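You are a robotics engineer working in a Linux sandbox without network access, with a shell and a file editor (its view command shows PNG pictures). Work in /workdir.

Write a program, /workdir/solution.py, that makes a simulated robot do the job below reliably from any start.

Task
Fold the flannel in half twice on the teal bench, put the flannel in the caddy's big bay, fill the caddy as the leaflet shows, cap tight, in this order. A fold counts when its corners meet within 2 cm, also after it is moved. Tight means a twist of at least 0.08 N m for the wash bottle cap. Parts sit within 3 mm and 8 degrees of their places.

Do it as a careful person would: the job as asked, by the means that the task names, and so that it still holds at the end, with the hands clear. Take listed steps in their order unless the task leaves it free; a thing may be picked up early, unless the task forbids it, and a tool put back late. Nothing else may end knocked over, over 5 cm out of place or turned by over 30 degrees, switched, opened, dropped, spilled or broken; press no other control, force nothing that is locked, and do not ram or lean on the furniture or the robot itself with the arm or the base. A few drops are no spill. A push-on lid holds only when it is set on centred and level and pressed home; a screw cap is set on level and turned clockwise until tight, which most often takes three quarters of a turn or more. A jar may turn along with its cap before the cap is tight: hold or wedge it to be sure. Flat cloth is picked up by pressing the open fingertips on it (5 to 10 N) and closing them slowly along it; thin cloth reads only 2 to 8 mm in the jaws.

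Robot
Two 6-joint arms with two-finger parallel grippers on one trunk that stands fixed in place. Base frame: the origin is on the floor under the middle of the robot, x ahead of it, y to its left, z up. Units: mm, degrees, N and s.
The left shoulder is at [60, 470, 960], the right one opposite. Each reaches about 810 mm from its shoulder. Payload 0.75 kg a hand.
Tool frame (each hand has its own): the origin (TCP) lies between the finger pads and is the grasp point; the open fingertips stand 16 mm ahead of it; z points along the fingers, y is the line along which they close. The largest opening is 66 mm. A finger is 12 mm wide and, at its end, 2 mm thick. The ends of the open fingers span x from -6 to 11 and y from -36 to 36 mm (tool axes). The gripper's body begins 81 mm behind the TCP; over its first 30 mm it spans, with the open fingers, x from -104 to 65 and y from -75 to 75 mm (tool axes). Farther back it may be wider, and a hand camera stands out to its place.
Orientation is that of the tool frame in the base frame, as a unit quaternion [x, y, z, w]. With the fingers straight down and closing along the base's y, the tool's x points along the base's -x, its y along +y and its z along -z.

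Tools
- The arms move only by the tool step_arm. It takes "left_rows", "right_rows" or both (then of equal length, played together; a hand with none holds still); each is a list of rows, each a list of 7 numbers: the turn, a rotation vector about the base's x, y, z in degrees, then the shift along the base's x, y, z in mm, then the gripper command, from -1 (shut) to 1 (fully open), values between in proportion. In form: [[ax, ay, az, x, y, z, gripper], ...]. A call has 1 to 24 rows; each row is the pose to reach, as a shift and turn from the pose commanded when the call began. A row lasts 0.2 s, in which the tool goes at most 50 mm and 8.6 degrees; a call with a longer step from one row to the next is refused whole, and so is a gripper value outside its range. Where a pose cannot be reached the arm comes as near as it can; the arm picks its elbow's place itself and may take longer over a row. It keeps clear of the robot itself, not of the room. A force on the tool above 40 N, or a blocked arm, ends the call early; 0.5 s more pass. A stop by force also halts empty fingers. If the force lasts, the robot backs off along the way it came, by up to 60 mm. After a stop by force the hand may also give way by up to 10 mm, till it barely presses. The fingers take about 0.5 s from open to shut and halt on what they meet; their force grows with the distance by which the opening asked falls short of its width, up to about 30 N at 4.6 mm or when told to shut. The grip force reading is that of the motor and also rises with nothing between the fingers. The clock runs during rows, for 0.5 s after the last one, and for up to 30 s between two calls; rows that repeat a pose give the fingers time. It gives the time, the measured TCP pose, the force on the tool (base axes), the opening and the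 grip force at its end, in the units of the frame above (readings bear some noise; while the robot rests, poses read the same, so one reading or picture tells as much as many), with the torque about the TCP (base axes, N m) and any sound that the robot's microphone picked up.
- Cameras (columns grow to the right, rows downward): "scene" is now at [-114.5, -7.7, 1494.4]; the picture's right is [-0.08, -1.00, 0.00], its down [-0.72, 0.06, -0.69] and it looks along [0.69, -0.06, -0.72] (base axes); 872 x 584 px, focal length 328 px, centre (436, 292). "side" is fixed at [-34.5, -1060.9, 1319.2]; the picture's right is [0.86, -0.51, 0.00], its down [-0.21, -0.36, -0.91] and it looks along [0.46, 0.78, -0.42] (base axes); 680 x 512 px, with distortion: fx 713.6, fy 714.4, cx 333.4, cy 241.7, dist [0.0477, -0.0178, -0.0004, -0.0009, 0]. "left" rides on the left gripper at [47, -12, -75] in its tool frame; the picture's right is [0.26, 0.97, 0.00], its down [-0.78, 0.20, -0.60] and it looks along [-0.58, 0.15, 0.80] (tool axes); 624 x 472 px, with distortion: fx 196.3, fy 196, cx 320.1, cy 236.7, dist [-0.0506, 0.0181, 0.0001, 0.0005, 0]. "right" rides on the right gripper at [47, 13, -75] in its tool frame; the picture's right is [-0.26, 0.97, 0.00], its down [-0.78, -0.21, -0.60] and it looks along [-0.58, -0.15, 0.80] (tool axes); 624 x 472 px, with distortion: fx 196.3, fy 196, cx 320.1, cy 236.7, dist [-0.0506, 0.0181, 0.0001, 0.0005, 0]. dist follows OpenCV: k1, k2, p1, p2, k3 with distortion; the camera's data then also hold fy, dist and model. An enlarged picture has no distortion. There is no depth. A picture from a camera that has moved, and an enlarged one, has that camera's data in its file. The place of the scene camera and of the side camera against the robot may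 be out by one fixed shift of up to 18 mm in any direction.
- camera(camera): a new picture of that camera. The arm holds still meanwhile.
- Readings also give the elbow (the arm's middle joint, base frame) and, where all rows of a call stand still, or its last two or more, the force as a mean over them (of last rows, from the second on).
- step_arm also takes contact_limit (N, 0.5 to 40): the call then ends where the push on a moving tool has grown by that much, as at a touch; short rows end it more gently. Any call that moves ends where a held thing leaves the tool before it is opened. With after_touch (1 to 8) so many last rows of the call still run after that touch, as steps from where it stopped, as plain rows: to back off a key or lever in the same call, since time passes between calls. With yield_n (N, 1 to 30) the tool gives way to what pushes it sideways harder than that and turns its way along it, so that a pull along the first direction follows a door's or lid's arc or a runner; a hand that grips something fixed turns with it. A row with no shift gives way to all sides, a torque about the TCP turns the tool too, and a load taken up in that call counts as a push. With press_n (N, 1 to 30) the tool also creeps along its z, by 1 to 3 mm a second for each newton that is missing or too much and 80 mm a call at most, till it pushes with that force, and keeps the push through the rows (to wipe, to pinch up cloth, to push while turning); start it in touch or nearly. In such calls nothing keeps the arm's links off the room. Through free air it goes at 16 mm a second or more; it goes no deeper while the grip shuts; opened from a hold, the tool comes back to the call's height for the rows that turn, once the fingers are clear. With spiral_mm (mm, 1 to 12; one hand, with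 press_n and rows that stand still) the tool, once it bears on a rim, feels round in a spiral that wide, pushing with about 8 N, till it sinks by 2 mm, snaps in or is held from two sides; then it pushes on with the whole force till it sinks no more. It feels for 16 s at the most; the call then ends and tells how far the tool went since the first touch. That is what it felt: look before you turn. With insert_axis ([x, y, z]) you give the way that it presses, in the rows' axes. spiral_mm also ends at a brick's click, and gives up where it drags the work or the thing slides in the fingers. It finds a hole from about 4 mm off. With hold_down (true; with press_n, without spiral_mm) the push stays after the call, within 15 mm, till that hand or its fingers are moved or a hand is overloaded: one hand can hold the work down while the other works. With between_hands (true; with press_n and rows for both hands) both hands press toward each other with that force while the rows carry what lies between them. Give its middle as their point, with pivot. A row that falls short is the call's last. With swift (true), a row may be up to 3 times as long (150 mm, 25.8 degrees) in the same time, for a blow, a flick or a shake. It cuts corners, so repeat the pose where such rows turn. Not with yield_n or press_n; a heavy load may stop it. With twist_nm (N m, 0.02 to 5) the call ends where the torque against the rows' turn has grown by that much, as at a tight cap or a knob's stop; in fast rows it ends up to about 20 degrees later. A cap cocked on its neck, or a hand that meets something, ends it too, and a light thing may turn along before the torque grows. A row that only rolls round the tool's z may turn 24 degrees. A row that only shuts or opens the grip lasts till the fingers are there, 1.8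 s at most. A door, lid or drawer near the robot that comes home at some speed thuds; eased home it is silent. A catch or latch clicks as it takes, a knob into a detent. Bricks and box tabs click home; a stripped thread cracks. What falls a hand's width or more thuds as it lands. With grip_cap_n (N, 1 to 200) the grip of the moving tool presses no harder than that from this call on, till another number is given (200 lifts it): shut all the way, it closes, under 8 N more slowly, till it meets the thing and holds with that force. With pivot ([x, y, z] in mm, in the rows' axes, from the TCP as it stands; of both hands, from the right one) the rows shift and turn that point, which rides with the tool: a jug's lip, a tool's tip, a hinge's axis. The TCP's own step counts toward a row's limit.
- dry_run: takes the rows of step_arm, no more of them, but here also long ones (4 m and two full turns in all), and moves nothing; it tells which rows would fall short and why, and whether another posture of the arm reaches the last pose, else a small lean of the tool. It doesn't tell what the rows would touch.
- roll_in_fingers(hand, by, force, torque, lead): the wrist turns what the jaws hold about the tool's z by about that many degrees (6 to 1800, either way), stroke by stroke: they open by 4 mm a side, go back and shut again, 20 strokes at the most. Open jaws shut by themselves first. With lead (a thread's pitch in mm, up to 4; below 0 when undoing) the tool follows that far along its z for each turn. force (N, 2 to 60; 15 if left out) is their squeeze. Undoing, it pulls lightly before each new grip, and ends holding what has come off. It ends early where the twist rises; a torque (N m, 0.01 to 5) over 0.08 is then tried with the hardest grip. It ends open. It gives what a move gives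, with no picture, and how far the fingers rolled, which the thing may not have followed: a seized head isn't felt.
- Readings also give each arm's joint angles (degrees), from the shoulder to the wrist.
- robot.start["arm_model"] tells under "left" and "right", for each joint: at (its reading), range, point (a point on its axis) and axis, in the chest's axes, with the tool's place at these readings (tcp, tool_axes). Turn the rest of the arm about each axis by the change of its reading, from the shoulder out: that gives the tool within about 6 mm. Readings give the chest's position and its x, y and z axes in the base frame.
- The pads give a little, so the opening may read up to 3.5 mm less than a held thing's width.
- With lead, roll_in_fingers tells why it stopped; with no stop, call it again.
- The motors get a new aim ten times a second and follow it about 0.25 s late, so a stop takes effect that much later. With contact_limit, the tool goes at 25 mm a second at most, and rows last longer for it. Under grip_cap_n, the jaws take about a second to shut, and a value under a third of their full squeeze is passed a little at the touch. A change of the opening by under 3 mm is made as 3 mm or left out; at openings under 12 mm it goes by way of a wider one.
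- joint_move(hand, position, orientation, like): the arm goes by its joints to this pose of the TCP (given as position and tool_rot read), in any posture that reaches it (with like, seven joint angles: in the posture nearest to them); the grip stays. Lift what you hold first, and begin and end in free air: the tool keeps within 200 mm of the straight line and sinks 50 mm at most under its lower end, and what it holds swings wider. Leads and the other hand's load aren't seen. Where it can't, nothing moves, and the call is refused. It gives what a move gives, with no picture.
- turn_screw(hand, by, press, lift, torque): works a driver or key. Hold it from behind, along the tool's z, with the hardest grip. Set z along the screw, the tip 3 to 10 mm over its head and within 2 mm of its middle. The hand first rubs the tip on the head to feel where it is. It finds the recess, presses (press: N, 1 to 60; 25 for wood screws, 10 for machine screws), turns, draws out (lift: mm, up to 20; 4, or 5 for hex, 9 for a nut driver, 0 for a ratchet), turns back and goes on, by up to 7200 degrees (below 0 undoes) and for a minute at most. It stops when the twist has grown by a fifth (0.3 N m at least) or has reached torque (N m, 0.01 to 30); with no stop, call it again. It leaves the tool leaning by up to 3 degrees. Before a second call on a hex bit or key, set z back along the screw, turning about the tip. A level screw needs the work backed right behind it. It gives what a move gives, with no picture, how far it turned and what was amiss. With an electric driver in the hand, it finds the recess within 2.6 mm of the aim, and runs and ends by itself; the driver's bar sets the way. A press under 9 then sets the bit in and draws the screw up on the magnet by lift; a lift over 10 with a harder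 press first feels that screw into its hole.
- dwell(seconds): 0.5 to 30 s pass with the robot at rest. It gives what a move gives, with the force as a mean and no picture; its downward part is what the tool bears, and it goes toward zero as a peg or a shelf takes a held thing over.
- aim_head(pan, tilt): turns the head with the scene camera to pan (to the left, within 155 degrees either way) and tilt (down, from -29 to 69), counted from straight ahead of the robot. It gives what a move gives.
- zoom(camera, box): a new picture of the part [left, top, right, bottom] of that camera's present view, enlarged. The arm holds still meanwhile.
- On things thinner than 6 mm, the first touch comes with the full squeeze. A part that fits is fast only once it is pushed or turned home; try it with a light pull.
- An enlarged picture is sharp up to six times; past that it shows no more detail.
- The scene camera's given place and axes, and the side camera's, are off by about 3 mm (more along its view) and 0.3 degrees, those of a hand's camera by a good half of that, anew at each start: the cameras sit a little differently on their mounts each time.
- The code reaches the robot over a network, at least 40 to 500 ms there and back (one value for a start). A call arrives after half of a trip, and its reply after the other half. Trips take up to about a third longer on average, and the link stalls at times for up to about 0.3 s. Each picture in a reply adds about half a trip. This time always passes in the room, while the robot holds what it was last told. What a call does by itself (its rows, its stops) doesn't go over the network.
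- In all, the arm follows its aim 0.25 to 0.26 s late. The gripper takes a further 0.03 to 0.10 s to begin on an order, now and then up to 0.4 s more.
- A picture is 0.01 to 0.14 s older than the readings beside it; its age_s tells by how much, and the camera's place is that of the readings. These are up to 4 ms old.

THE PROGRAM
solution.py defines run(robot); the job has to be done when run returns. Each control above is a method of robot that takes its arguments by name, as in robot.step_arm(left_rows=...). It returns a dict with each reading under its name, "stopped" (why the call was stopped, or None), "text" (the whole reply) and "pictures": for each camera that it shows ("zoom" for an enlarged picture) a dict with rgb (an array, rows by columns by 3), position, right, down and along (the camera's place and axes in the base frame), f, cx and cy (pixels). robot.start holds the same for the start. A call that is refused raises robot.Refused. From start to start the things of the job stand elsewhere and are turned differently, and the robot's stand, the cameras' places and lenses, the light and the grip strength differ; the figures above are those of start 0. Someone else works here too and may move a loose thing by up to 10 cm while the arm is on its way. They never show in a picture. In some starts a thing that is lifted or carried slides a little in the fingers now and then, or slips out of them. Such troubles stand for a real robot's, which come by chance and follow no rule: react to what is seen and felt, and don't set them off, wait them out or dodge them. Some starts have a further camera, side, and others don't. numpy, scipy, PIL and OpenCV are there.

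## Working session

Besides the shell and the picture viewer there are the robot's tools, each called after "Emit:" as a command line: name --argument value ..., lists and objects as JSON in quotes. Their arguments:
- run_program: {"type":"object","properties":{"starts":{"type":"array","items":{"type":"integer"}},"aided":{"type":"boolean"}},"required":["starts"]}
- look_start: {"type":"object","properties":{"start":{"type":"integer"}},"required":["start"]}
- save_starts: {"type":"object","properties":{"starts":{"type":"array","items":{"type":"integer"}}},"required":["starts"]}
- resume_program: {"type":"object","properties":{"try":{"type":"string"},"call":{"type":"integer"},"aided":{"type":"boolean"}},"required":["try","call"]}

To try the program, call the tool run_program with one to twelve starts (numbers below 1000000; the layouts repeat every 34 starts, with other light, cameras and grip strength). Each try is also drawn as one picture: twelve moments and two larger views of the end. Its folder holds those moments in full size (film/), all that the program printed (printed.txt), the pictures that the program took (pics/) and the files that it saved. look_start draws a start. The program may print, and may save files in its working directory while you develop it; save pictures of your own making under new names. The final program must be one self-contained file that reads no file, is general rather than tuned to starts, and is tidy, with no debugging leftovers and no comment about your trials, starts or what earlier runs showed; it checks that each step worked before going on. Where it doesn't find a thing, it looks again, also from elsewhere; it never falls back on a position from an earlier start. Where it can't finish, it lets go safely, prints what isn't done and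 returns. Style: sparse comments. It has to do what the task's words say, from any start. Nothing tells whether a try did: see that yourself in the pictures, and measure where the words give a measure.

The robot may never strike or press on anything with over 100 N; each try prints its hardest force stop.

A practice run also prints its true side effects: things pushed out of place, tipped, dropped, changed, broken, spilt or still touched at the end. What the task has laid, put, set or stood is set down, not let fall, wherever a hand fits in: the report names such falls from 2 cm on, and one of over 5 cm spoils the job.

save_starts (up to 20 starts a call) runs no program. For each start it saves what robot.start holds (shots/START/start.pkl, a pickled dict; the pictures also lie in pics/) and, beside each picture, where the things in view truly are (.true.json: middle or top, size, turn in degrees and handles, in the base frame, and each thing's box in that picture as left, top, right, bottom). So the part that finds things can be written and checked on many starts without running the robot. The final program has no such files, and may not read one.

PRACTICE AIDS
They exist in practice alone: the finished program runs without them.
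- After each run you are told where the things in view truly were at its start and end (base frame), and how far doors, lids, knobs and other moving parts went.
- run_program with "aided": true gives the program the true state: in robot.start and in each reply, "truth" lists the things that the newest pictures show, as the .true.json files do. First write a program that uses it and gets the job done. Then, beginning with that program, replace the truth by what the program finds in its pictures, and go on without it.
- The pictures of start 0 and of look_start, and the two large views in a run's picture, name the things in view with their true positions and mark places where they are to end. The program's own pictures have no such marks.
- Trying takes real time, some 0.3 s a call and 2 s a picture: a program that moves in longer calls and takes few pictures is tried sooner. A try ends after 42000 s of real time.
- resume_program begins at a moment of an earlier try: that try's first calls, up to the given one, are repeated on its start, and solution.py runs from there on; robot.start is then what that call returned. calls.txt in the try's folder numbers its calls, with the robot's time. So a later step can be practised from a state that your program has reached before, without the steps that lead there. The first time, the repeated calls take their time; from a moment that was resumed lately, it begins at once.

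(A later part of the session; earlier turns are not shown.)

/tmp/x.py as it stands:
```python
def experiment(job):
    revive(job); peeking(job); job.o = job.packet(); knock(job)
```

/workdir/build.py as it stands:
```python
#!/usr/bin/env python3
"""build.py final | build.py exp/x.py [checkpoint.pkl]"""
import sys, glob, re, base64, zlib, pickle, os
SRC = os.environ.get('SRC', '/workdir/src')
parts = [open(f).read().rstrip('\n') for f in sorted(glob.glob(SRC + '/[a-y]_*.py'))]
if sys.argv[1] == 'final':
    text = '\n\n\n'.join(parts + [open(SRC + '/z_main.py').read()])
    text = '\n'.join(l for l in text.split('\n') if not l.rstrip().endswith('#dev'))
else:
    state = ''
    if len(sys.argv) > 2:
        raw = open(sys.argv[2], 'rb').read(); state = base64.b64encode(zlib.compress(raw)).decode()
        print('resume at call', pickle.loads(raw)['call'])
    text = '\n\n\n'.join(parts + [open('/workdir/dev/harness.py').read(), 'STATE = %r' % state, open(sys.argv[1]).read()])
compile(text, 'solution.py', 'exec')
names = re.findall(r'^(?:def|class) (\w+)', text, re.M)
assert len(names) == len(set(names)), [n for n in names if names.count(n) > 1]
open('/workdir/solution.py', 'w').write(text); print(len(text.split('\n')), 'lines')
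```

```bash
cd /workdir; cat src/d_shapes.py src/y_job.py; ls runs/286_start1111; cat dev/hz.py
```

```text
# ---------------------------------------------------------------- the parts: shapes (z from the foot) and colours

END_FOR_END = np.diag([1.0, -1.0, -1.0])


def lathe(*profile):
    return np.concatenate([ring(radius, z, 48) for radius, z in profile])


def block(a, b, low, high, rounding):
    ball = np.concatenate([ring(np.cos(t), np.sin(t), 16) for t in np.linspace(-np.pi / 2, np.pi / 2, 7)])
    middle, half = vec(0, 0, (low + high) / 2), vec(a, b, (high - low) / 2) - rounding
    signs = box_corners((-1, -1, -1), (1, 1, 1))
    return np.concatenate([middle + half * s + rounding * ball[(ball * s >= -1e-9).all(1)] for s in signs])


class Kind:
    """pieces: convex, top first. skin: those that bear its colour. colour: the bounds of its hue, strength and
    brightness (see tones). turn: after how many degrees it looks the same, 0 if round. label: a gap in the colour.
    rests: on how many of its foot, side and head it may come to rest."""

    def __init__(self, pieces, skin, colour, turn=0, label=0, rests=1):
        self.pieces, self.skin, self.colour = pieces, np.concatenate(pieces[skin]), colour
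        self.turn, self.label = turn, label
        self.points = np.concatenate(pieces)
        self.half, self.height = self.points[:, :2].max(0), self.points[:, 2].max()
        self.box = box_corners(np.r_[-self.half, 0], np.r_[self.half, self.height])
        self.middle = UP * (self.skin[:, 2].min() + self.skin[:, 2].max()) / 2
        self.on_side = pose(UP * self.half[1], rot((0, np.pi / 2, 0))) @ pose(-self.middle)
        self.rests = [np.eye(4), self.on_side, pose(UP * self.height, END_FOR_END)][:rests]

    @property
    def bulk(self):
        return lattice(self.box[0], self.box[-1], 12)

    def either_way(self, T):
        """T, and T turned end for end if the part can rest so and its ends differ."""
        other = T @ pose(2 * self.middle, END_FOR_END)
        other[2, 3] += apply(T, self.points)[:, 2].min() - apply(other, self.points)[:, 2].min()
        return [T, other] if lies(T) and self.height > 20 or len(self.rests) > 2 else [T]


def stands(T):
    return T[2, 2] > 0.7


def lies(T):
    return abs(T[2, 2]) <= 0.7


def as_level_as(T, guess):
    return nudged(guess, gap(T, guess) * vec(1, 1, 1, 0, 0, 1))


def standing_doubt(kind, T, shift, rise, turn):
    """The root of the covariance of a part's pose that rests on something level."""
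    turn = turn if kind.turn or lies(T) else 0.01
    return lever(-T[:3, :3] @ kind.middle) @ np.diag(vec(shift, shift, rise, 0.3 * DEG, 0.3 * DEG, turn * DEG))


KINDS = {
    "bottle": Kind([lathe((5.5, 80), (8, 77), (8, 65)), block(18, 18, 0, 65, 3.8)],
                   slice(1, 2), ((70, 145), (0.2, 2), (-2, 1)), 90, 40, 2),
    "velvet brush": Kind([block(50, 17, 7, 36, 4.8), block(48.5, 15.5, 0, 7.5, 1)],
                         slice(0, 2), ((-36, 14), (0.28, 1.05), (-2, 0.15)), 180),
    "weight": Kind([lathe((13, 36), (14, 35)), lathe((14, 35), (14, 22)), lathe((23.3, 22), (24, 21.3)),
                    lathe((24, 21.3), (24, 0.7), (23.3, 0))], slice(0, 4), ((-105, -48), (0.4, 4), (-2, 1)), rests=2),
    "stylus brush": Kind([lathe((6.8, 40), (12.3, 35.7), (12.3, 19.8)), lathe((4.65, 19.8), (4.65, 3), (2.8, 0))],
                         slice(0, 1), ((-13, 16), (0.68, 4), (-2, 1)), rests=3),
    "stand": Kind([lathe((5.7, 17)), lathe((20, 17)), lathe((20, 17), (20, 0))],
                  slice(1, 3), ((-50, -24), (0.32, 1.1), (-1.5, 1)), label=14),
    "adapter": Kind([lathe((4.05, 17.7)), lathe((18.5, 18), (19, 17.5)), lathe((19, 17.5), (19, 0))],
                    slice(1, 2), ((-40, 40), (0.14, 0.4), (-0.35, 2)), rests=2),
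    "cap": Kind([lathe((12.1, 18), (13.6, 15.3), (13.6, 0))],
                slice(0, 1), ((-40, 40), (0.13, 0.4), (-0.4, 2)), rests=3),
}


def tones(view):
    """Each pixel against the teal bench: the direction and the size of its change in log(R/G) and log(B/G),
    and its change in log(G)."""
    if not hasattr(view, "tones"):
        level = np.log(cv2.GaussianBlur(view.rgb.astype(np.float32), (0, 0), 0.7) + 12)
        t = np.dstack([level[..., 0] - level[..., 1], level[..., 2] - level[..., 1], level[..., 1]])
        some, teal = t[::4, ::4].reshape(-1, 3), vec(-0.22, -0.07, 4.9)
        bench = some[(np.abs(some - teal) < (0.15, 0.12, 0.5)).all(1)]
        t -= (np.median(bench, 0) if len(bench) > len(some) / 12 else teal).astype(np.float32)
        view.tones = np.degrees(np.arctan2(t[..., 1], t[..., 0])), np.hypot(t[..., 0], t[..., 1]), t[..., 2]
    return view.tones


def coloured(view, colour):
    like = (~view.hidden).astype(np.float32)
    for value, (low, high), edge in zip(tones(view), colour, (6, 0.06, 0.2)):
        like *= np.clip(np.minimum(value - low, high - value) / edge + 0.5, 0, 1)
    return like


def closed(mask, radius):
    pad = int(radius) + 2
    grown = cv2.distanceTransform(np.pad(~mask, pad, constant_values=True).astype(np.uint8), cv2.DIST_L2, 5) <= radius
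    return cv2.distanceTransform(grown.astype(np.uint8), cv2.DIST_L2, 5)[pad:-pad, pad:-pad] > radius


def likeness(view, kind, near):
    like = coloured(view, kind.colour)
    if kind.label:
        like = np.maximum(like, closed(cv2.blur(like, (3, 3)) > 0.5, kind.label / 2 * view.scale(near)) & ~view.hidden)
    return like


def outline_of(pieces, view, T, step=4.0):
    """Points on the outlines of convex pieces, each of which hides those after it, with outward normals."""
    found, covered = [], np.zeros(view.hidden.shape, np.uint8)
    for piece in pieces:
        pixels = np.clip(view.project(apply(T, piece)), -3000, 3000)
        hull = cv2.convexHull(pixels.astype(np.float32), returnPoints=False).ravel()
        loop = np.r_[hull, hull[0]]
        sides = np.diff(pixels[loop], axis=0)
        run = np.r_[0, np.cumsum(np.linalg.norm(sides, axis=1) + 1e-9)]
        count = int(np.clip(run[-1] / step, 16, 400))
        at = np.arange(0.5, count) * run[-1] / count
        local = np.stack([np.interp(at, run, piece[loop, k]) for k in range(3)], 1)
        side = unit(sides[np.searchsorted(run, at) - 1])
        spots = view.project(apply(T, local))
        keep = view.sees(spots) & (view.pick(covered, spots) == 0)
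        found.append((local[keep], spots[keep], np.c_[side[:, 1], -side[:, 0]][keep]))
        polygon = pixels[hull].round().astype(np.int32)
        cv2.fillConvexPoly(covered, polygon, 1)
        cv2.polylines(covered, [polygon], True, 1, 3)
    return [np.concatenate(column) for column in zip(*found)]


def seek(view, kind, like, T, root):
    """Draws poses about T (root: the root of their covariance) until the outline parts the kind's colour from
    the rest. Returns how well it does so, from 0 to 1, and the pose."""
    rng, scale, score = np.random.default_rng(0), view.scale(T[:3, 3]), 0.0
    for shrink, band in ((1, 4.5), (0.5, 3.2), (0.25, 2.2), (0.1, 1.8)):
        local, _, normals = outline_of([kind.skin], view, T, 3 * scale)
        if len(local) < 8:
            return 0.0, T
        draws = rng.normal(size=(500, root.shape[1])) @ root.T * shrink
        draws[0] = 0
        arm = local @ T[:3, :3].T
        swing = np.cross(draws[:, None, 3:], arm)
        pixels = view.project(T[:3, 3] + arm + draws[:, None, :3] + swing + np.cross(draws[:, None, 3:], swing) / 2)
        steps = [normals * max(band * scale, 1.2) * share for share in (0.4, 1)]
        scores = sum((view.pick(like, pixels - d) - view.pick(like, pixels + d)) * view.sees(pixels + d, 0)
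                     for d in steps).mean(1) / 2
        score, T = float(scores.max()), nudged(T, draws[scores.argmax()])
    inner = view.project(apply(T, np.concatenate([local + (local.mean(0) - local) * s for s in (0.2, 0.4, 0.6)])))
    seen = view.sees(inner, 0)
    return score * min(1, 1.25 * view.pick(like, inner[seen]).sum() / max(seen.sum(), 1)), T


def fit_part(view, kind, T, cov, guess=None):
    scale = view.scale(T[:3, 3])
    image = 16 * np.sqrt(cv2.GaussianBlur(view.rgb.astype(np.float32), (0, 0), max(0.6, scale / 5)))

    def edges(view, T):
        nearest_first = kind.pieces if apply(inv(T), view.eye)[2] > kind.middle[2] else kind.pieces[::-1]
        return outline_of(nearest_first, view, T, max(2.0, scale))

    stages = [(edges, image, max(2.0, np.round(2 * reach * scale) / 2), 1.5) for reach in (1.8, 1.2, 0.8, 0.6)]
    return Fit(view, T, cov, stages, guess, near=max(0.8, 0.3 * scale))


def locate(view, kind, guess, root):
    """The best fit of a part about guess (root: the root of its covariance), and how much of its colour is there."""
    like = likeness(view, kind, guess[:3, 3])
    cov = root @ root.T
    fits = [fit_part(view, kind, guess, cov)]
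    for width in (0.5, 1.0):
        if max(fit.share for fit in fits) < 0.8:
            fits.append(fit_part(view, kind, seek(view, kind, like, guess, root * width)[1], cov, guess))
    best = max(fits, key=lambda fit: fit.share + 0.04 * (fit is fits[0]))
    return best, seek(view, kind, like, best.T, np.diag(vec(0.3, 0.3, 0.3, 0, 0, 0)))[0]


def cap_reversed(view, T):
    """Whether the end of the cap that faces the camera shows the bore where T has the top, or the top where it has the bore."""
    toward_eye = unit(apply(inv(T), view.eye) - 9 * UP)[2]
    rim, inner = (view.pick(tones(view)[2], view.project(apply(T, ring(radius, 18 * (toward_eye > 0))))) for radius in (10.5, 5.5))
    note('  bore', toward_eye, np.abs(inner - np.median(rim)).mean())  #dev
    return abs(toward_eye) > 0.25 and (np.abs(inner - np.median(rim)).mean() > 0.22) == (toward_eye > 0)


def aslant(view, kind, T):
    """Whether a long part that is to lie level at T is seen with an end or a side up."""
    fit = locate(view, kind, T, lever(-T[:3, :3] @ kind.middle) @ np.sqrt(spread(2, 3)))[0]
    note('  aslant', fit.share, (apply(fit.T, kind.box) - apply(T, kind.box))[:, 2].max())  #dev
    return (apply(fit.T, kind.box) - apply(T, kind.box))[:, 2].max() > 5.5


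def spot_parts(view, kind, low, high, rest):
    """Fits of the parts of this kind that seem to rest in this way within these bounds, with their scores."""
    like = likeness(view, kind, np.r_[np.add(low, high)[:2] / 2, BENCH])
    plan, lying = Plan(low, high, 3.0), lies(rest)
    flat, valid = plan.warp(view, BENCH + apply(rest, kind.middle)[2], cv2.GaussianBlur(like, (0, 0), 1.0))
    size = np.sqrt(apply(rest, kind.skin)[:, :2].max(0).prod()) / 3
    blob = cv2.GaussianBlur(flat * valid, (0, 0), 0.7 * size) - 0.7 * cv2.GaussianBlur(flat * valid, (0, 0), 2 * size)
    peaks = np.argwhere((blob > 0.08) & (blob >= ndimage.maximum_filter(blob, 9)))
    found = []
    for cell in sorted(peaks, key=lambda cell: -blob[tuple(cell)])[:8 if stands(rest) else 3]:
        starts = [flat_pose(*plan.world(cell), yaw) @ rest for yaw in range(0, 360 if lying else kind.turn or 1, 30)]
        hits = [seek(view, kind, like, T, standing_doubt(kind, T, 7, 0, 12)) for T in starts]
        for score, T in sorted(hits, key=lambda hit: -hit[0])[:3 if lying else 1]:
            if score < 0.42 or not view.sees(view.project(apply(T, kind.middle)), 0):
                continue
            for T in kind.either_way(T) if lying else [T]:
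                root = standing_doubt(kind, T, 3, 1, 8)
                fit = fit_part(view, kind, T, root @ root.T)
                fit.T = as_level_as(fit.T, T)
                found.append((score, fit))
    return [(score, fit) for score, fit in found if fit.share > 0.38 and fit.count > 18]
# ---------------------------------------------------------------- the job

class Job(Folding):
    def steps(self):
        return [("make out the bench", self.get_ready), ("fold the flannel twice", self.fold_twice),
                ("put it in the big bay", self.stow), ("fill the caddy", self.fill), ("screw the cap on tight", self.cap_bottle)]

    def attempt(self, step):
        """Runs a step. Returns what kept it from working, if anything did."""
        try:
            step()
        except (Trouble, self.robot.Refused, ValueError, np.linalg.LinAlgError) as trouble:
            note('TROUBLE', traceback.format_exc())  #dev
            return trouble
        return None

    def do(self, steps):
        for k, (_, step) in enumerate(steps):
            for _ in range(3):
                trouble = self.attempt(step)
                if not trouble:
                    break
                self.stand_back()
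            else:
                print(f"Not done: {'; '.join(name for name, _ in steps[k:])} ({trouble})")
                return
        self.stand_back()

    def stand_back(self):
        for step in (self.unload, self.let_be, self.park_both):
            self.attempt(step)
calls.txt
film
film.png
pics
printed.txt
solution.py
# hz.py RUN_start cols w t0 t1 : all zooms between two times
from lib import *
r,s=map(int,sys.argv[1].split('_')); cols,w,t0,t1=map(int,sys.argv[2:6]); d=run_dir(r,s)
calls=[l.split() for l in open(d+'/calls.txt') if 'zoom' in l]
fs=sorted(glob.glob(d+'/pics/*_zoom.png'),key=lambda f:int(os.path.basename(f).split('_')[0]))
print(len(calls),len(fs))
P=[(c,f) for c,f in zip(calls,fs) if t0<=float(c[1])<=t1]
save(montage([cv2.resize(cv2.imread(f),(w,int(w*.75)),interpolation=cv2.INTER_AREA) for c,f in P],cols,['%s %ss %s'%(c[0],c[1],os.path.basename(f)[:4]) for c,f in P],1.0))
```

```bash
cd /workdir; awk 'NR%1==0' runs/286_start1111/calls.txt | cut -c1-110 | sed -n '1,5p'; wc -l runs/286_start1111/calls.txt; ls runs/286_start1111/pics | wc -l
```

```text
1 0.9 s joint_move
2 4.3 s step_arm
3 5.2 s joint_move
4 7.2 s step_arm
5 8.4 s aim_head
816 runs/286_start1111/calls.txt
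302
```

```bash
cd /workdir/dev; grep -c zoom ../runs/286_start1111/calls.txt; grep zoom ../runs/286_start1111/calls.txt | awk '{printf "%s:%d ",$1,$2}'; python3 hz.py 286_1111 8 230 500 800
```

```text
133
7:9 32:50 36:61 37:61 51:100 66:137 70:148 71:149 91:196 92:196 96:207 97:207 106:226 118:261 119:261 138:304 156:350 157:351 175:393 192:433 206:466 221:495 232:517 233:518 235:524 237:526 247:539 255:549 257:554 259:556 261:560 263:566 265:568 271:576 278:584 280:590 282:592 288:602 299:613 301:618 303:620 310:630 320:641 322:646 324:648 334:662 336:666 338:668 346:681 353:688 357:692 364:698 368:702 373:711 379:719 381:721 387:732 397:741 405:748 411:754 420:762 426:772 432:781 434:783 441:794 447:799 451:803 458:810 465:816 472:827 478:835 480:837 486:847 492:853 502:862 509:868 514:873 520:882 526:896 532:905 534:907 540:917 550:926 558:934 564:939 570:945 576:955 582:964 584:966 590:976 600:985 604:989 613:999 615:1002 617:1004 623:1010 629:1018 632:1025 634:1031 636:1033 642:1039 652:1049 654:1052 656:1054 662:1061 669:1068 671:1071 673:1073 679:1080 687:1089 689:1092 691:1094 697:1100 703:1107 705:1110 707:1112 713:1118 720:1126 722:1130 724:1132 731:1140 741:1152 743:1157 745:1159 752:1167 759:1175 761:1177 772:1204 782:1235 793:1261 797:1268 806:1286 813:1295 133 133
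```

View /workdir/tmp/a.png

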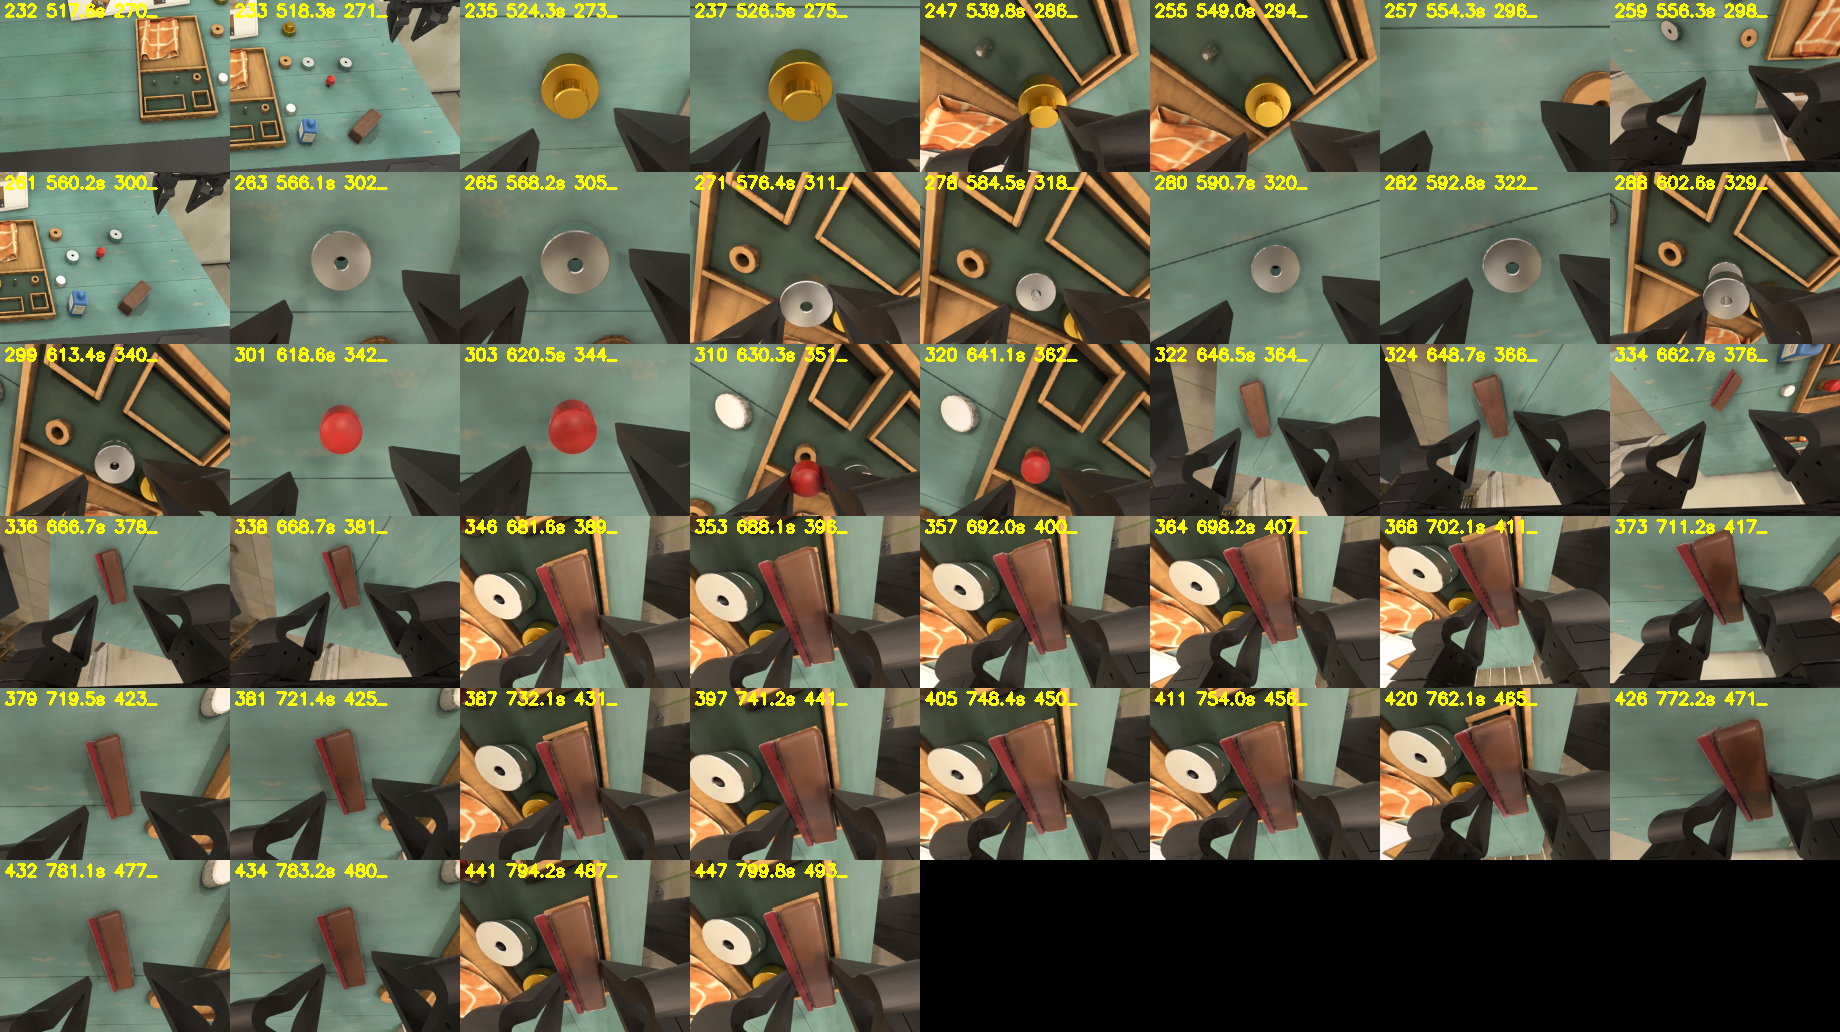

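```bash
cd /workdir; sed -n 1,200p src/b_arm.py; grep -n "def hand_pose" -A14 src/*.py; grep -n "def facing_of" -A8 src/*.py; grep -n "^BODY\|^def hand_points" -A10 src/e_room.py
```

```text
# ---------------------------------------------------------------- arms

JOINTS = [0, 1, 3, 4, 5, 6]
LINKS, REACH = 606.0, 597.0
WRIST = 200.0
TIP = 16.0
OPEN = 66.0
STIFFNESS = vec(250e3, 500e3, 400e3, 60e3, 150e3, 20e3)
# Unknowns of an arm: joint zeros, foot shift and turn, camera mount shift and turn, sag.
DOUBT = np.r_[[2 * DEG] * 6, 11, 11, 5, [0.35 * DEG] * 3, [0.5] * 3, [0.25 * DEG] * 3, [0.3 * DEG] * 2]


class Arm:
    """One arm, moved in the bench's frame. It learns how its readings differ from where it truly is."""

    def __init__(self, robot, side):
        self.robot, self.side, self.reply = robot, side, robot.start
        model = robot.start["arm_model"][side]
        chest = np.array(robot.start["chest position"], float)
        self.home = np.radians(model["at"])[JOINTS]
        self.limits = np.radians(model["range"])[JOINTS]
        self.limits[2, 0] = 19 * DEG
        self.points = np.array(model["point"], float)[JOINTS] + chest
        self.axes = unit(np.array(model["axis"], float)[JOINTS])
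        self.tool = pose(np.array(model["tcp"]) + chest, square_up(np.array(model["tool_axes"]).T))
        self.shoulder = self.points[1]
        self.error = np.zeros(len(DOUBT))
        self.error_cov = np.diag(DOUBT ** 2)
        self.sightings = []
        self.grip = 1.0
        self.take(robot.start)
        self.wide = View(robot.start["pictures"][side])
        self.mounts, self.lenses = [inv(self.read) @ self.wide.told], []
        self.lens = self.mounts[0]
        self.find_fingers(self.wide)
        self.rest()

    def _chain(self, q):
        R, t = np.eye(3), np.zeros(3)
        points, axes = np.zeros((6, 3)), np.zeros((6, 3))
        for j in range(6):
            points[j], axes[j] = R @ self.points[j] + t, R @ self.axes[j]
            turn = rot(axes[j] * (q[j] - self.home[j]))
            R, t = turn @ R, turn @ (t - points[j]) + points[j]
        T = pose(t, R) @ self.tool
        return T, np.r_[np.cross(axes, T[:3, 3] - points).T, axes.T], points

    def _true(self, q, error=None):
        e = self.error if error is None else error
        T, J, points = self._chain(q)
        out = [norm((points[4] - points[j])[:2]) / 500 for j in (1, 2)]
        T, J, _ = self._chain(q + e[:6] + np.r_[0, e[18:20] * out, 0, 0, 0])
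        foot = pose(self.shoulder + e[6:9], rot(e[9:12])) @ pose(-self.shoulder)
        return foot @ T, J

    def _solve(self, T, q, forward):
        """The joint angles, on from q, that come nearest to this pose."""
        (low, high), tried = self.limits.T, []
        for _ in range(30):
            now, J = forward(q)[:2]
            miss = gap(T, now) * vec(1, 1, 1, 200, 200, 200)
            tried.append((norm(miss), q))
            if norm(miss) < 0.01:
                break
            J = J * vec(1, 1, 1, 200, 200, 200)[:, None]
            for _ in range(3):
                step = np.linalg.solve(J.T @ J + 4 * np.eye(6), J.T @ miss)
                blocked = (q <= low) & (step < 0) | (q >= high) & (step > 0)
                if not blocked.any():
                    break
                J[:, blocked] = 0
            q = np.clip(q + step * 0.4 / max(np.abs(step).max(), 0.4), low, high)
        return min(tried, key=lambda pair: pair[0])[1]

    def take(self, reply):
        self.reply = reply
        x, y, z, w = unit(self.value("tool_rot"))
        R = rot(unit(vec(x, y, z)) * 2 * np.arctan2(norm(vec(x, y, z)), w))
        self.read = pose(self.value("position"), R)
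        self.q = self._solve(self.read, np.radians(self.value("joint angles"))[JOINTS], self._chain)

    def value(self, name):
        return np.array(self.reply[f"{self.side}_{name}"], float)

    @property
    def T(self):
        return self._true(self.q)[0] @ inv(self._chain(self.q)[0]) @ self.read

    @property
    def facing(self):
        return facing_of(self.aim)

    @property
    def roll(self):
        return wrap(self.facing - self.bearing(self.aim[:3, 3]))

    @property
    def width(self):
        return float(self.value("width"))

    def stretch(self, T):
        """How far beyond reach this tool pose lies (negative: within). Low down, the shoulder's range shortens it."""
        to = apply(T, (0, 0, -WRIST)) - self.shoulder - self.error[6:9]
        kink = 77.2 * DEG - self.limits[1, 1] - self.error[1] - np.arcsin(to[2] / norm(to))
        return norm(to) - min(REACH, LINKS * np.cos(max(kink, 0)))

    def bend(self, T):
        """By how many degrees the wrist is bent in this tool pose: in all, and downward."""
        to = apply(T, (0, 0, -WRIST)) - self.shoulder
        rise = np.arcsin(to[2] / norm(to)) - np.arccos(min(norm(to) / LINKS, 1))
        along, under = (T[:3, 2] @ (toward(heading(to)) * np.cos(a) + UP * np.sin(a)) for a in (rise, rise - np.pi / 2))
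        return np.degrees(np.arccos(along)), np.degrees(np.arctan2(under, along))

    def bearing(self, p):
        return heading(np.asarray(p)[:2] - self.shoulder[:2])

    # Seeing

    def _camera(self, q, error):
        return self._true(q, error)[0] @ self.lens @ pose(error[12:15], rot(error[15:18]))

    def _camera_slopes(self, q):
        T = self._camera(q, self.error)
        return T, np.stack([gap(self._camera(q, self.error + d), T) / d.sum()
                            for d in np.diag(DOUBT * 0.01)], 1)

    def camera_cov(self):
        H = self._camera_slopes(self.q)[1]
        return H @ self.error_cov @ H.T + spread(0.5, 0.15)

    def placed(self, view):
        view.tool = self.T
        view.T = view.tool @ self.lens @ pose(self.error[12:15], rot(self.error[15:18]))
        return view

    def look(self, around=None):
        """A picture from the hand, enlarged about these points if any are given."""
        if around is None:
            picture = self.robot.camera(camera=self.side)["pictures"][self.side]
        else:
            box = self.placed(copy.copy(self.wide)).box_about(around)
            picture = self.robot.zoom(camera=self.side, box=box)["pictures"]["zoom"]
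        view = View(picture)
        self.mounts = self.mounts[-30:] + [inv(self.read) @ view.told]
        self.read = view.told @ inv(mean_pose(self.mounts))
        self.q = self._solve(self.read, self.q, self._chain)
        self.placed(view)
        for side in (-1, 1):
            for part in FINGER:
                view.hide(apply(view.tool, (part + vec(0, self.width / 2, 0)) * vec(1, side, 1)))
        return view

    def find_fingers(self, view):
        lens = fit_fingers(view, mean_pose(self.mounts), self.width)
        if lens is not None:
            self.lenses.append(lens)
            self.lens = mean_pose(self.lenses)

    def learn(self, camera, cov):
        """Takes in that the camera, at the present joint readings, truly stands at this pose."""
        self.sightings.append((self.q.copy(), camera, np.linalg.inv(cov + spread(0.3, 0.08))))
        for _ in range(3):
            A, b = np.diag(DOUBT ** -2), -self.error / DOUBT ** 2
            for q, seen, weight in self.sightings:
                T, H = self._camera_slopes(q)
                miss = gap(seen, T)
                weight = weight / (1 + (miss @ weight @ miss / 60 if _ else 0))
                A, b = A + H.T @ weight @ H, b + H.T @ weight @ miss
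            self.error_cov = np.linalg.inv(A)
            self.error = self.error + self.error_cov @ b
        self.aim = self._true(self.goal)[0]

    # Moving

    def _lead(self, q):
        """How far each joint's command has to lead it: by its sag, by its friction on the side it moves to,
        and by what it gives under the tool's downward push."""
        T, J, points = self._chain(q)
        out = norm(((T[:3, 3] + points[4]) / 2 - self.shoulder)[:2])
        low = vec(-0.32, 0.1 - 0.0042 * out, -0.92, -0.04, -0.17, -0.2)
        high = vec(0.3, 0.28 - 0.0014 * out, -0.14, 0.08, 0.12, 0.25)
        return ((high + low) + self.trend * (high - low)) / 2 * DEG + self.bias - self.push * J[2] / STIFFNESS

    def rest(self):
        """Takes the arm to be held just where it is, as it is after a stop."""
        self.trend, self.bias, self.push, self.adrift = np.zeros(6), np.zeros(6), 0.0, True
        self.command, self.aim, self.goal = self._chain(self.q + self._lead(self.q))[0], self.T, self.q

    def sync(self):
        """In free air: sets the commanded pose outright, if a stop has left it unknown, and bends a straight elbow."""
        if not self.adrift:
            return
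        self.rest()
        T = self.commands([self.raised(self.aim, -99)])[0]
        half = rotvec_of(T[:3, :3]) / 2
        quaternion = np.r_[unit(half) * np.sin(norm(half)), np.cos(norm(half))]
        try:
            self.take(self.robot.joint_move(hand=self.side, position=T[:3, 3].tolist(), orientation=quaternion.tolist(),
                                             like=self.value("joint angles").tolist()))
        except self.robot.Refused:
src/a_geom.py:119:def hand_pose(p, facing, lean=0.0, lean_to=None):
src/a_geom.py-120-    """Fingers down with the camera looking toward facing; the tips lean out toward lean_to."""
src/a_geom.py-121-    R = rot(UP * facing * DEG) @ np.diag([-1.0, 1.0, -1.0])
src/a_geom.py-122-    way = toward(facing if lean_to is None else lean_to)
src/a_geom.py-123-    return pose(p, rot(np.cross(way, UP) * lean * DEG) @ R)
src/a_geom.py-124-
src/a_geom.py-125-
src/a_geom.py-126-def facing_of(T):
src/a_geom.py-127-    return heading(np.cross(T[:3, 1], UP))
src/a_geom.py-128-
src/a_geom.py-129-
src/a_geom.py-130-class View:
src/a_geom.py-131-    """A picture with its camera."""
src/a_geom.py-132-
src/a_geom.py-133-    def __init__(self, picture):
src/a_geom.py:126:def facing_of(T):
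src/a_geom.py-127-    return heading(np.cross(T[:3, 1], UP))
src/a_geom.py-128-
src/a_geom.py-129-
src/a_geom.py-130-class View:
src/a_geom.py-131-    """A picture with its camera."""
src/a_geom.py-132-
src/a_geom.py-133-    def __init__(self, picture):
src/a_geom.py-134-        self.rgb = np.asarray(picture["rgb"])
8:def hand_points(width):
9-    """Points over the fingers and over the side of the gripper's body that faces them, in the tool frame."""
10-    finger = np.concatenate([lattice((-2 - 0.35 * d, 0.085 * d, TIP - d), (9 + 0.27 * d, min(3 + 0.44 * d, 28), TIP - d), 8)
11-                             for d in (0, 5, 10, 16, 23, 31, 40, 50, 60, 72)]) + vec(0, width / 2, 0)
12-    return np.concatenate([finger, finger * vec(1, -1, 1), lattice((-19, -76, -90), (19, 76, -73), 16),
13-                           lattice((19, -27, -90), (64, 27, -70), 14), lattice((-116, -22, -125), (-40, 22, -92), 19)])
14-
15-
16:BODY = np.array([point for point in hand_points(0) if point[2] < -60])
17-
18-
19-class Solid:
20-    """A prism on a rounded rectangle, along the z of T."""
21-
22-    def __init__(self, T, a, b, low, high, rounding=0.0):
23-        self.back, self.core, self.span, self.rounding = inv(T), vec(a, b) - rounding, (low, high), rounding
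24-
25-    def distance(self, points):
26-        p = apply(self.back, points)
```

```bash
cd /workdir; sed -n 195,212p runs/286_start1106/calls.txt; sed -n 322,336p runs/286_start1111/calls.txt; cat dev/lib.py | head -70; grep -n "def keep_view" -A14 build.py exp/*.py src/*.py dev/*.py | head -40; cat exp/z_base.py; cat dev/vy.sh
```

```text
195 416.1 s zoom
196 421.2 s step_arm
197 421.2 s zoom
198 423.2 s step_arm
199 423.3 s zoom
200 424.6 s step_arm
201 425.6 s step_arm
202 426.6 s step_arm
203 427.6 s step_arm
204 430.3 s step_arm
205 431.5 s step_arm
206 433.3 s step_arm
207 434.1 s joint_move
208 435.7 s step_arm
209 435.8 s zoom
210 439.6 s step_arm
211 439.7 s zoom
212 445.0 s step_arm
322 646.5 s zoom
323 648.6 s step_arm
324 648.7 s zoom
325 650.1 s step_arm
326 651.4 s step_arm
327 652.4 s step_arm
328 653.5 s step_arm
329 656.3 s step_arm
330 657.6 s step_arm
331 659.0 s step_arm
332 659.9 s joint_move
333 662.5 s step_arm
334 662.7 s zoom
335 666.6 s step_arm
336 666.7 s zoom
import sys,glob,os,json,pickle,time
sys.path.insert(0,'/workdir')
from tools_m import montage
for _f in sorted(glob.glob('/workdir/src/[a-y]_*.py')): exec(compile(open(_f).read(),_f,'exec'))
np.set_printoptions(linewidth=200,suppress=True,precision=2)
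def load_pic(path):
    d=json.load(open(path[:-4]+'.json')); d['rgb']=np.ascontiguousarray(cv2.imread(path)[...,::-1]); return d
def shot(k): return pickle.load(open(f'/workdir/shots/{k}/start.pkl','rb'))
def truth(k):
    T={}
    for f in glob.glob(f'/workdir/shots/{k}/pics/*.true.json'):
        for th in json.load(open(f))['things']: T[(th['name'],tuple(th.get('centre',th.get('top'))))]=th
    return list(T.values())
def save(im,name='a'): cv2.imwrite(f'/workdir/tmp/{name}.png',im)
def bgr(a): return np.ascontiguousarray(np.clip(a,0,255).astype(np.uint8)[...,::-1])
def dots(view,px,K=2,box=None,im=None,col=(255,255,255)):
    box=np.array(box if box is not None else [0,0,*view.size]).astype(int)
    if im is None: im=cv2.resize(bgr(view.rgb[box[1]:box[3],box[0]:box[2]]),None,fx=K,fy=K,interpolation=cv2.INTER_CUBIC)
    for u in px: cv2.circle(im,tuple(int(a) for a in (u-box[:2]+.5)*K),1,col,-1)
    return im
def note(*a): print(*a)
def load_log(run):
    d=glob.glob(f'/workdir/runs/{run:03d}_*')[0]
    return d,pickle.load(open(d+'/log.pkl','rb'))
def keep_view(*a,**k): pass
def checkpoint(*a): pass
def cloth_note(*a,**k): pass
class Fake:
    pass
def run_dir(run,start=None): return sorted(glob.glob(f'/workdir/runs/{run:03d}_*'+('start%d'%start if start is not None else '')))[0]
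def kept_views(run,start=None,calls=None):
    """[(view, extras)] for keep_view() calls of a run"""
    d=run_dir(run,start); pics={}
    for f in glob.glob(d+'/pics/*.png'):
        j=json.load(open(f[:-4]+'.json')); pics[f]=j
    out=[]
    for f in sorted(glob.glob(d+'/view_*.pkl')):
        if calls is not None and int(f[-7:-4]) not in calls: continue
        k=pickle.load(open(f,'rb')); v=View.__new__(View); v.__dict__.update(k.pop('view')[1])
        if 'jpg' in v.__dict__:
            import zlib
            v.rgb=cv2.imdecode(v.__dict__.pop('jpg'),1); v.hidden=np.unpackbits(np.frombuffer(zlib.decompress(v.hidden),np.uint8))[:v.rgb[...,0].size].reshape(v.rgb.shape[:2])>0
        if 'rgb' not in v.__dict__:
            g=min(pics,key=lambda g:norm(np.array(pics[g]['position'])-v.told[:3,3])+abs(pics[g]['f']-v.f[0])+abs(pics[g]['cx']-.5-v.c[0]))
            v.rgb=np.ascontiguousarray(cv2.imread(g)[...,::-1])
        if 'hidden' not in v.__dict__: v.hidden=np.zeros(v.rgb.shape[:2],bool)
        k['file']=f; out.append((v,k))
    return out
dev/harness.py:67:def keep_view(view, **more):
dev/harness.py-68-    if _ROBOT[0] is None: return
dev/harness.py-69-    d = dict(view.__dict__); d['hidden'] = zlib.compress(np.packbits(d['hidden']).tobytes()); d['jpg'] = cv2.imencode('.png', d.pop('rgb'))[1]
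dev/harness.py-70-    pickle.dump(dict(view=('__view__', d), truth=_ROBOT[0].__dict__.get('last_truth'), **_plain(more)), open('view_%03d.pkl' % _ROBOT[0].n, 'wb'))
dev/harness.py-71-def true_thing(robot, name):
dev/harness.py-72-    return [t for t in robot.__dict__.get('last_truth', []) if t['name'] == name]
dev/harness.py-73-def run(robot):
dev/harness.py-74-    st = pickle.loads(zlib.decompress(base64.b64decode(STATE))) if STATE else None
dev/harness.py-75-    robot = Logged(robot, st['call'] if st else 0); _ROBOT[0] = robot; t0 = time.time()
dev/harness.py-76-    try:
dev/harness.py-77-        experiment(restore(robot, st) if st else Job(robot))
dev/harness.py-78-    except Exception:
dev/harness.py-79-        note(traceback.format_exc()); print(traceback.format_exc()[-150:])
dev/harness.py-80-    note('END wall', time.time() - t0, 'cpu', time.process_time())
dev/harness.py-81-    pickle.dump(robot.log, open('log.pkl', 'wb'))
--
dev/lib.py:25:def keep_view(*a,**k): pass
dev/lib.py-26-def checkpoint(*a): pass
dev/lib.py-27-def cloth_note(*a,**k): pass
dev/lib.py-28-class Fake:
dev/lib.py-29-    pass
dev/lib.py-30-def run_dir(run,start=None): return sorted(glob.glob(f'/workdir/runs/{run:03d}_*'+('start%d'%start if start is not None else '')))[0]
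dev/lib.py-31-def kept_views(run,start=None,calls=None):
dev/lib.py-32-    """[(view, extras)] for keep_view() calls of a run"""
dev/lib.py-33-    d=run_dir(run,start); pics={}
dev/lib.py-34-    for f in glob.glob(d+'/pics/*.png'):
dev/lib.py-35-        j=json.load(open(f[:-4]+'.json')); pics[f]=j
dev/lib.py-36-    out=[]
dev/lib.py-37-    for f in sorted(glob.glob(d+'/view_*.pkl')):
dev/lib.py-38-        if calls is not None and int(f[-7:-4]) not in calls: continue
dev/lib.py-39-        k=pickle.load(open(f,'rb')); v=View.__new__(View); v.__dict__.update(k.pop('view')[1])
def revive(job):
    for arm in job.hands:
        arm.take(job.robot.start); arm.grip = arm.grip_for(arm.width if arm.width > 12 else 0); arm.rest(); arm.sync()
def peek(job, what):
    c = apply(job.bay, (92, 97, 0))
    v = job.scene(widened(c[None] + vec(-60, -50, 0), 100))
    keep_view(v, what=what)
    f = true_thing(job.robot, 'flannel'); b = true_thing(job.robot, "caddy's big bay")
    if b: job.tb = np.array(b[0]['top']) + (92, 97, 0)
    if f:
        P = np.array(f[0]['own_corners']) - job.tb
        note('PEEK', what, np.round(P[[0, 3, 2, 1]]).astype(int).tolist(), 'top', f[0]['top_z'] - 748, 'max %.0f' % np.linalg.norm(P[:, None] - P[None], axis=2).max())
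def logged_drag(job):
    def drag(poses, spot, width):
        arm = job.right
        first, *way = (level_pose(arm, above(apply(T, spot), BAY[2] + 3), heading(T[:3, 1]) - 12) for T in poses)
        job.set_on(arm, first, width); peek(job, 'on')
        for k, T in enumerate(way):
            arm.go(T, speed=40); peek(job, 's%d' % k)
        arm.go(shifted(arm.aim, 50 * UP), speed=60)
    Folding.drag = lambda self, *a: drag(*a)
def corners(job, what, view=None):
    f = true_thing(job.robot, 'flannel')
    if f:
        P = np.array(f[0]['own_corners'])
        note('CORN', what, np.round(P[[0, 3, 2, 1]] - (0, 0, BENCH)).astype(int).tolist(), 'top', f[0]['top_z'] - BENCH, 'max %.0f' % np.linalg.norm(P[:, None] - P[None], axis=2).max())

def snap(job, what, hands=True):
    c = np.mean([apply(a.T, (4, 0, TIP)) for a in job.hands], 0); c[2] = (c[2] + BENCH) / 2
    keep_view(job.scene(widened(c[None], 125)), what=what); corners(job, what)
    note('   w', [a.width for a in job.hands], [(apply(a.T, (4, 0, TIP)) - BENCH * UP).round().tolist() for a in job.hands])
    if hands:
        for a in job.hands: keep_view(a.look(), what=what + a.side)
def fold_from_pinch(job, layers=2):
    self = job
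    points = {a: apply(a.T, (4, 0, TIP)) for a in job.hands}
    yaw = np.mean([wrap(facing_of(a.T) + 90 * np.sign(a.shoulder[1])) for a in job.hands]); note('yaw', yaw)
    snap(job, 'pinched')
    apart = norm((points[self.left] - points[self.right])[:2])
    x, y = self.place[0], self.place[1] + 32
    x = min(x + 80, self.right.shoulder[0] + np.sqrt(700 ** 2 - (y - self.right.shoulder[1]) ** 2))
    def at(back, height):
        return {self.left: vec(x - back, y + apart, height), self.right: vec(x - back, y, height)}
    self.move([{arm: above(p, height) for arm, p in points.items()} for height in (60,)], 80, yaw); snap(job, 'h60')
    self.move([{arm: above(p, height) for arm, p in points.items()} for height in (160,)], 80, yaw); snap(job, 'h160')
    self.move([at(168, 155)], 80); snap(job, 'back')
    self.move([at(153, 138), at(103, 108)], 80); snap(job, 'half')
    self.move([at(55, 64), at(14, 18), at(0, 3 + 3 * layers)], 80)
    set_widths(self.hands, 28, 2)
    self.move([at(-6, 35), at(0, 70)], 60, width=28); snap(job, 'laid')
def wake(job):
    for arm in job.hands:
        arm.take(job.robot.start); arm.grip = arm.grip_for(arm.width if arm.width > 12 else 0); arm.rest(); arm.adrift = False
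def state(job, what):
    f = true_thing(job.robot, 'flannel')
    P = np.array(f[0]['own_corners'])[[0, 3, 2, 1]]
    note('ST', what, 'w', [a.width for a in job.hands], 'h', [round(float(tip_height(a)), 1) for a in job.hands], 'out %d in %d' % (303 - norm(P[0] - P[3]), 303 - norm(P[1] - P[2])),
         'AD', (P[0] - P[1]).round().astype(int), 'BC', (P[3] - P[2]).round().astype(int), 'AB', (P[0] - P[3]).round().astype(int), 'max %.0f' % np.linalg.norm(P[:, None] - P[None], axis=2).max())
def widths(job, *ws, arms=None, **opt):
    arms = arms or job.hands
    ws = list(ws)
    for _ in range(3):
        with suppress(Stopped):
            play({a: ([a.command] * len(ws), a.grip_for(np.array(ws, float))) for a in arms}, **opt); break
        ws = [w for w in ws if w < max(a.width for a in arms) - 1] or ws[-1:]
    state(job, 'to%g' % ws[-1])
def lay(job, layers=2, pics=False, pull=0):
    self = job
    points = {a: apply(a.T, (4, 0, TIP)) for a in job.hands}
    yaw = np.mean([wrap(facing_of(a.T) + 90 * np.sign(a.shoulder[1])) for a in job.hands])
    apart = norm((points[self.left] - points[self.right])[:2]) + pull
    x, y = self.place[0], self.place[1] + 32
    x = min(x + 80, self.right.shoulder[0] + np.sqrt(700 ** 2 - (y - self.right.shoulder[1]) ** 2))
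    def at(back, height):
        return {self.left: vec(x - back, y + apart, height), self.right: vec(x - back, y, height)}
    if pics: snap(job, 'pinched')
    self.move([{arm: above(p, height) for arm, p in points.items()} for height in (60, 160)], 80, yaw)
    self.move([at(168, 155)], 80); state(job, 'hung')
    if pics: snap(job, 'hung')
    self.move([at(153, 138), at(103, 108), at(55, 64), at(14, 18), at(0, 3 + 3 * layers)], 80)
    set_widths(self.hands, 28, 2)
    self.move([at(-6, 35), at(0, 70)], 60, width=28); snap(job, 'laid', False); state(job, 'laid')
def close_up(job, what):
    a = job.left; c = apply(a.T, (4, 0, TIP))
    keep_view(a.look(widened(c[None] + vec(0, 10, 5), 32)), what=what + ' L')
    keep_view(job.right.look(widened(c[None] + vec(0, 0, 5), 32)), what=what + ' R>L')
    c = apply(job.right.T, (4, 0, TIP))
    keep_view(job.right.look(widened(c[None] + vec(0, -10, 5), 32)), what=what + ' R')
def tips_to(job, h, arms=None, tries=3):
    arms = arms or job.hands
    for k in range(tries):
        todo = [a for a in arms if abs(tip_height(a) - h) > 1.0]
        if not todo: break
        for a in todo: a.push = 0.0
        with suppress(Stopped):
            go({a: [shifted(a.T, UP * (h - tip_height(a)))] for a in todo}, speed=30, trim=k > 0)
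    state(job, 'up')
def repinch(job, W=30, to=21, force=18, both=False, pics=True):
    arms = list(job.hands) if both else [job.left]
    if pics: close_up(job, 'first')
    state(job, 'first')
    widths(job, W / 2, W, W, arms=arms)
    if pics: close_up(job, 'open')
    job.press(arms, 0, force); state(job, 'pressed')
    job.gather(arms, force, to); state(job, 'second')
    if pics: close_up(job, 'second')
def spread_out(job, W=26, force=8, times=1, up=8):
    arms = list(job.hands)
    state(job, 'first')
    for k in range(times):
        widths(job, (W + job.left.width) / 2, W, W)
        job.press(arms, up * k, force); state(job, 'pressed')
        widths(job, *np.linspace(W, 66, 7)[1:])
        go({a: [shifted(a.T, UP * (12 if k < times - 1 else 35))] for a in arms}, speed=50); state(job, 'up')
    snap(job, 'spread')
def again(job):
    job.let_be(); outline = job.flannel(); job.fold(outline, 2); snap(job, 'laid', False); state(job, 'laid')
def peeking(job):
    packet = Folding.packet
    def look(self):
        o = packet(self); peek(job, 'look')
        corner = job.bay @ pose((92, 97, 0))
        with suppress(ValueError): note('creases', o.creases_from(corner))
        return o
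    Folding.packet = look
def stroke(job, aside, way=((3, 45), (3, 34), (4, 16), (13, 11), (22, 7)), press=True):
    self = job; corner = job.bay @ pose((92, 97, 0))
    arm = self.left if corner[1, 3] > -10 else self.right
    points = [above(apply(corner, (-aside, -y, 0)), BAY[2] + z) for y, z in way]
    first, second, *way = (level_pose(arm, p, arm.bearing(p), 10) for p in points)
    self.travel(first, arm=arm, width=0)
    arm.go(second, speed=40, trim=True); peek(job, 'over')
    for T in way:
        arm.go(T, speed=40, trim=True); note('tip', apply(inv(corner) @ arm.T, (4, 0, TIP)) - (0, 0, BAY[2])); peek(job, 'way')
    if press: self.press([arm], 5, 2, 1); peek(job, 'pressed')
    arm.go(shifted(arm.aim, 50 * UP), speed=60); peek(job, 'up')
    keep_view(arm.look(widened(corner[None, :3, 3] + vec(-10, -10, 20), 35)), what='hand')
def repair(job, on=True):
    wake(job)
    P = [apply(a.T, (4, 0, TIP)) for a in job.hands]
    T = flat_pose(*np.mean(P, 0)[:2], heading(P[0] - P[1]) - 90)
    outline = Outline(apply(T, lattice((-151, -77, 0), (151, 77, 0), 2)))
    note('pleated', job.pleated(outline)); state(job, 'first')
    flannel = Folding.flannel
    def look(self):
        o = flannel(self); state(job, 'look'); return o
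    Folding.flannel = look
    job.smooth_out()
    if on: job.fold(job.flannel(), 2); snap(job, 'laid', False); state(job, 'laid')
def traced_drag(job, force=6):
    def drag(poses, spot, width):
        arm = job.right; corner = job.bay @ pose((92, 97, 0))
        first, *way = (level_pose(arm, above(apply(T, spot), BAY[2] + 3), heading(T[:3, 1]) - 12) for T in poses)
        def tell(T, what):
            note('tip', apply(inv(corner) @ arm.T, (4, 0, TIP)) - (0, 0, BAY[2]), 'want', apply(inv(corner) @ T, (4, 0, TIP))[:2], 'F', arm.value('wrist_force'), 'push', arm.push); peek(job, what)
        job.set_on(arm, first, width, force); tell(first, 'on')
        for k, T in enumerate(way):
            arm.go(T, speed=40); tell(T, 's%d' % k)
        arm.go(shifted(arm.aim, 50 * UP), speed=60); peek(job, 'up')
    Folding.drag = lambda self, *a: drag(*a[:3])
def forced(job, f):
    set_on = Folding.set_on
    Folding.set_on = lambda self, arm, T, width, force=6: set_on(self, arm, T, width, f)
def knock(job, row=42):
    job.into_corner(job.o, job.bay @ pose((92, 97, 0)), row); job.let_be(); job.o = job.packet()
def quiet_drag(job, force=6, speed=40):
    def drag(poses, spot, width):
        arm = job.right; corner = job.bay @ pose((92, 97, 0))
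        first, *way = (level_pose(arm, above(apply(T, spot), BAY[2] + 3), heading(T[:3, 1]) - 12) for T in poses)
        def tell(what):
            f = true_thing(job.robot, 'flannel'); tip = apply(inv(corner) @ arm.T, (4, 0, TIP)) - (0, 0, BAY[2])
            note(what, 'tip', tip.round(1), 'tilt %.1f' % (66 * arm.T[2, 1]), 'mid-tip', (np.array(f[0]['centre']) - job.tb - tip)[:2].round(), np.round((np.array(f[0]['own_corners']) - job.tb)[[0, 3, 2, 1], :2]).astype(int).tolist())
        job.set_on(arm, first, width, force); tell('on')
        for k, T in enumerate(way):
            arm.go(T, speed=speed); tell('s%d' % k)
        arm.go(shifted(arm.aim, 50 * UP), speed=60); tell('up')
    Folding.drag = lambda self, *a: drag(*a[:3])
#!/bin/bash
cd /workdir
cat > /tmp/x.py <<G
def experiment(job):
    $2
G
cat exp/z_base.py /tmp/x.py > exp/z1.py; ./build.py exp/z1.py runs/$1
```

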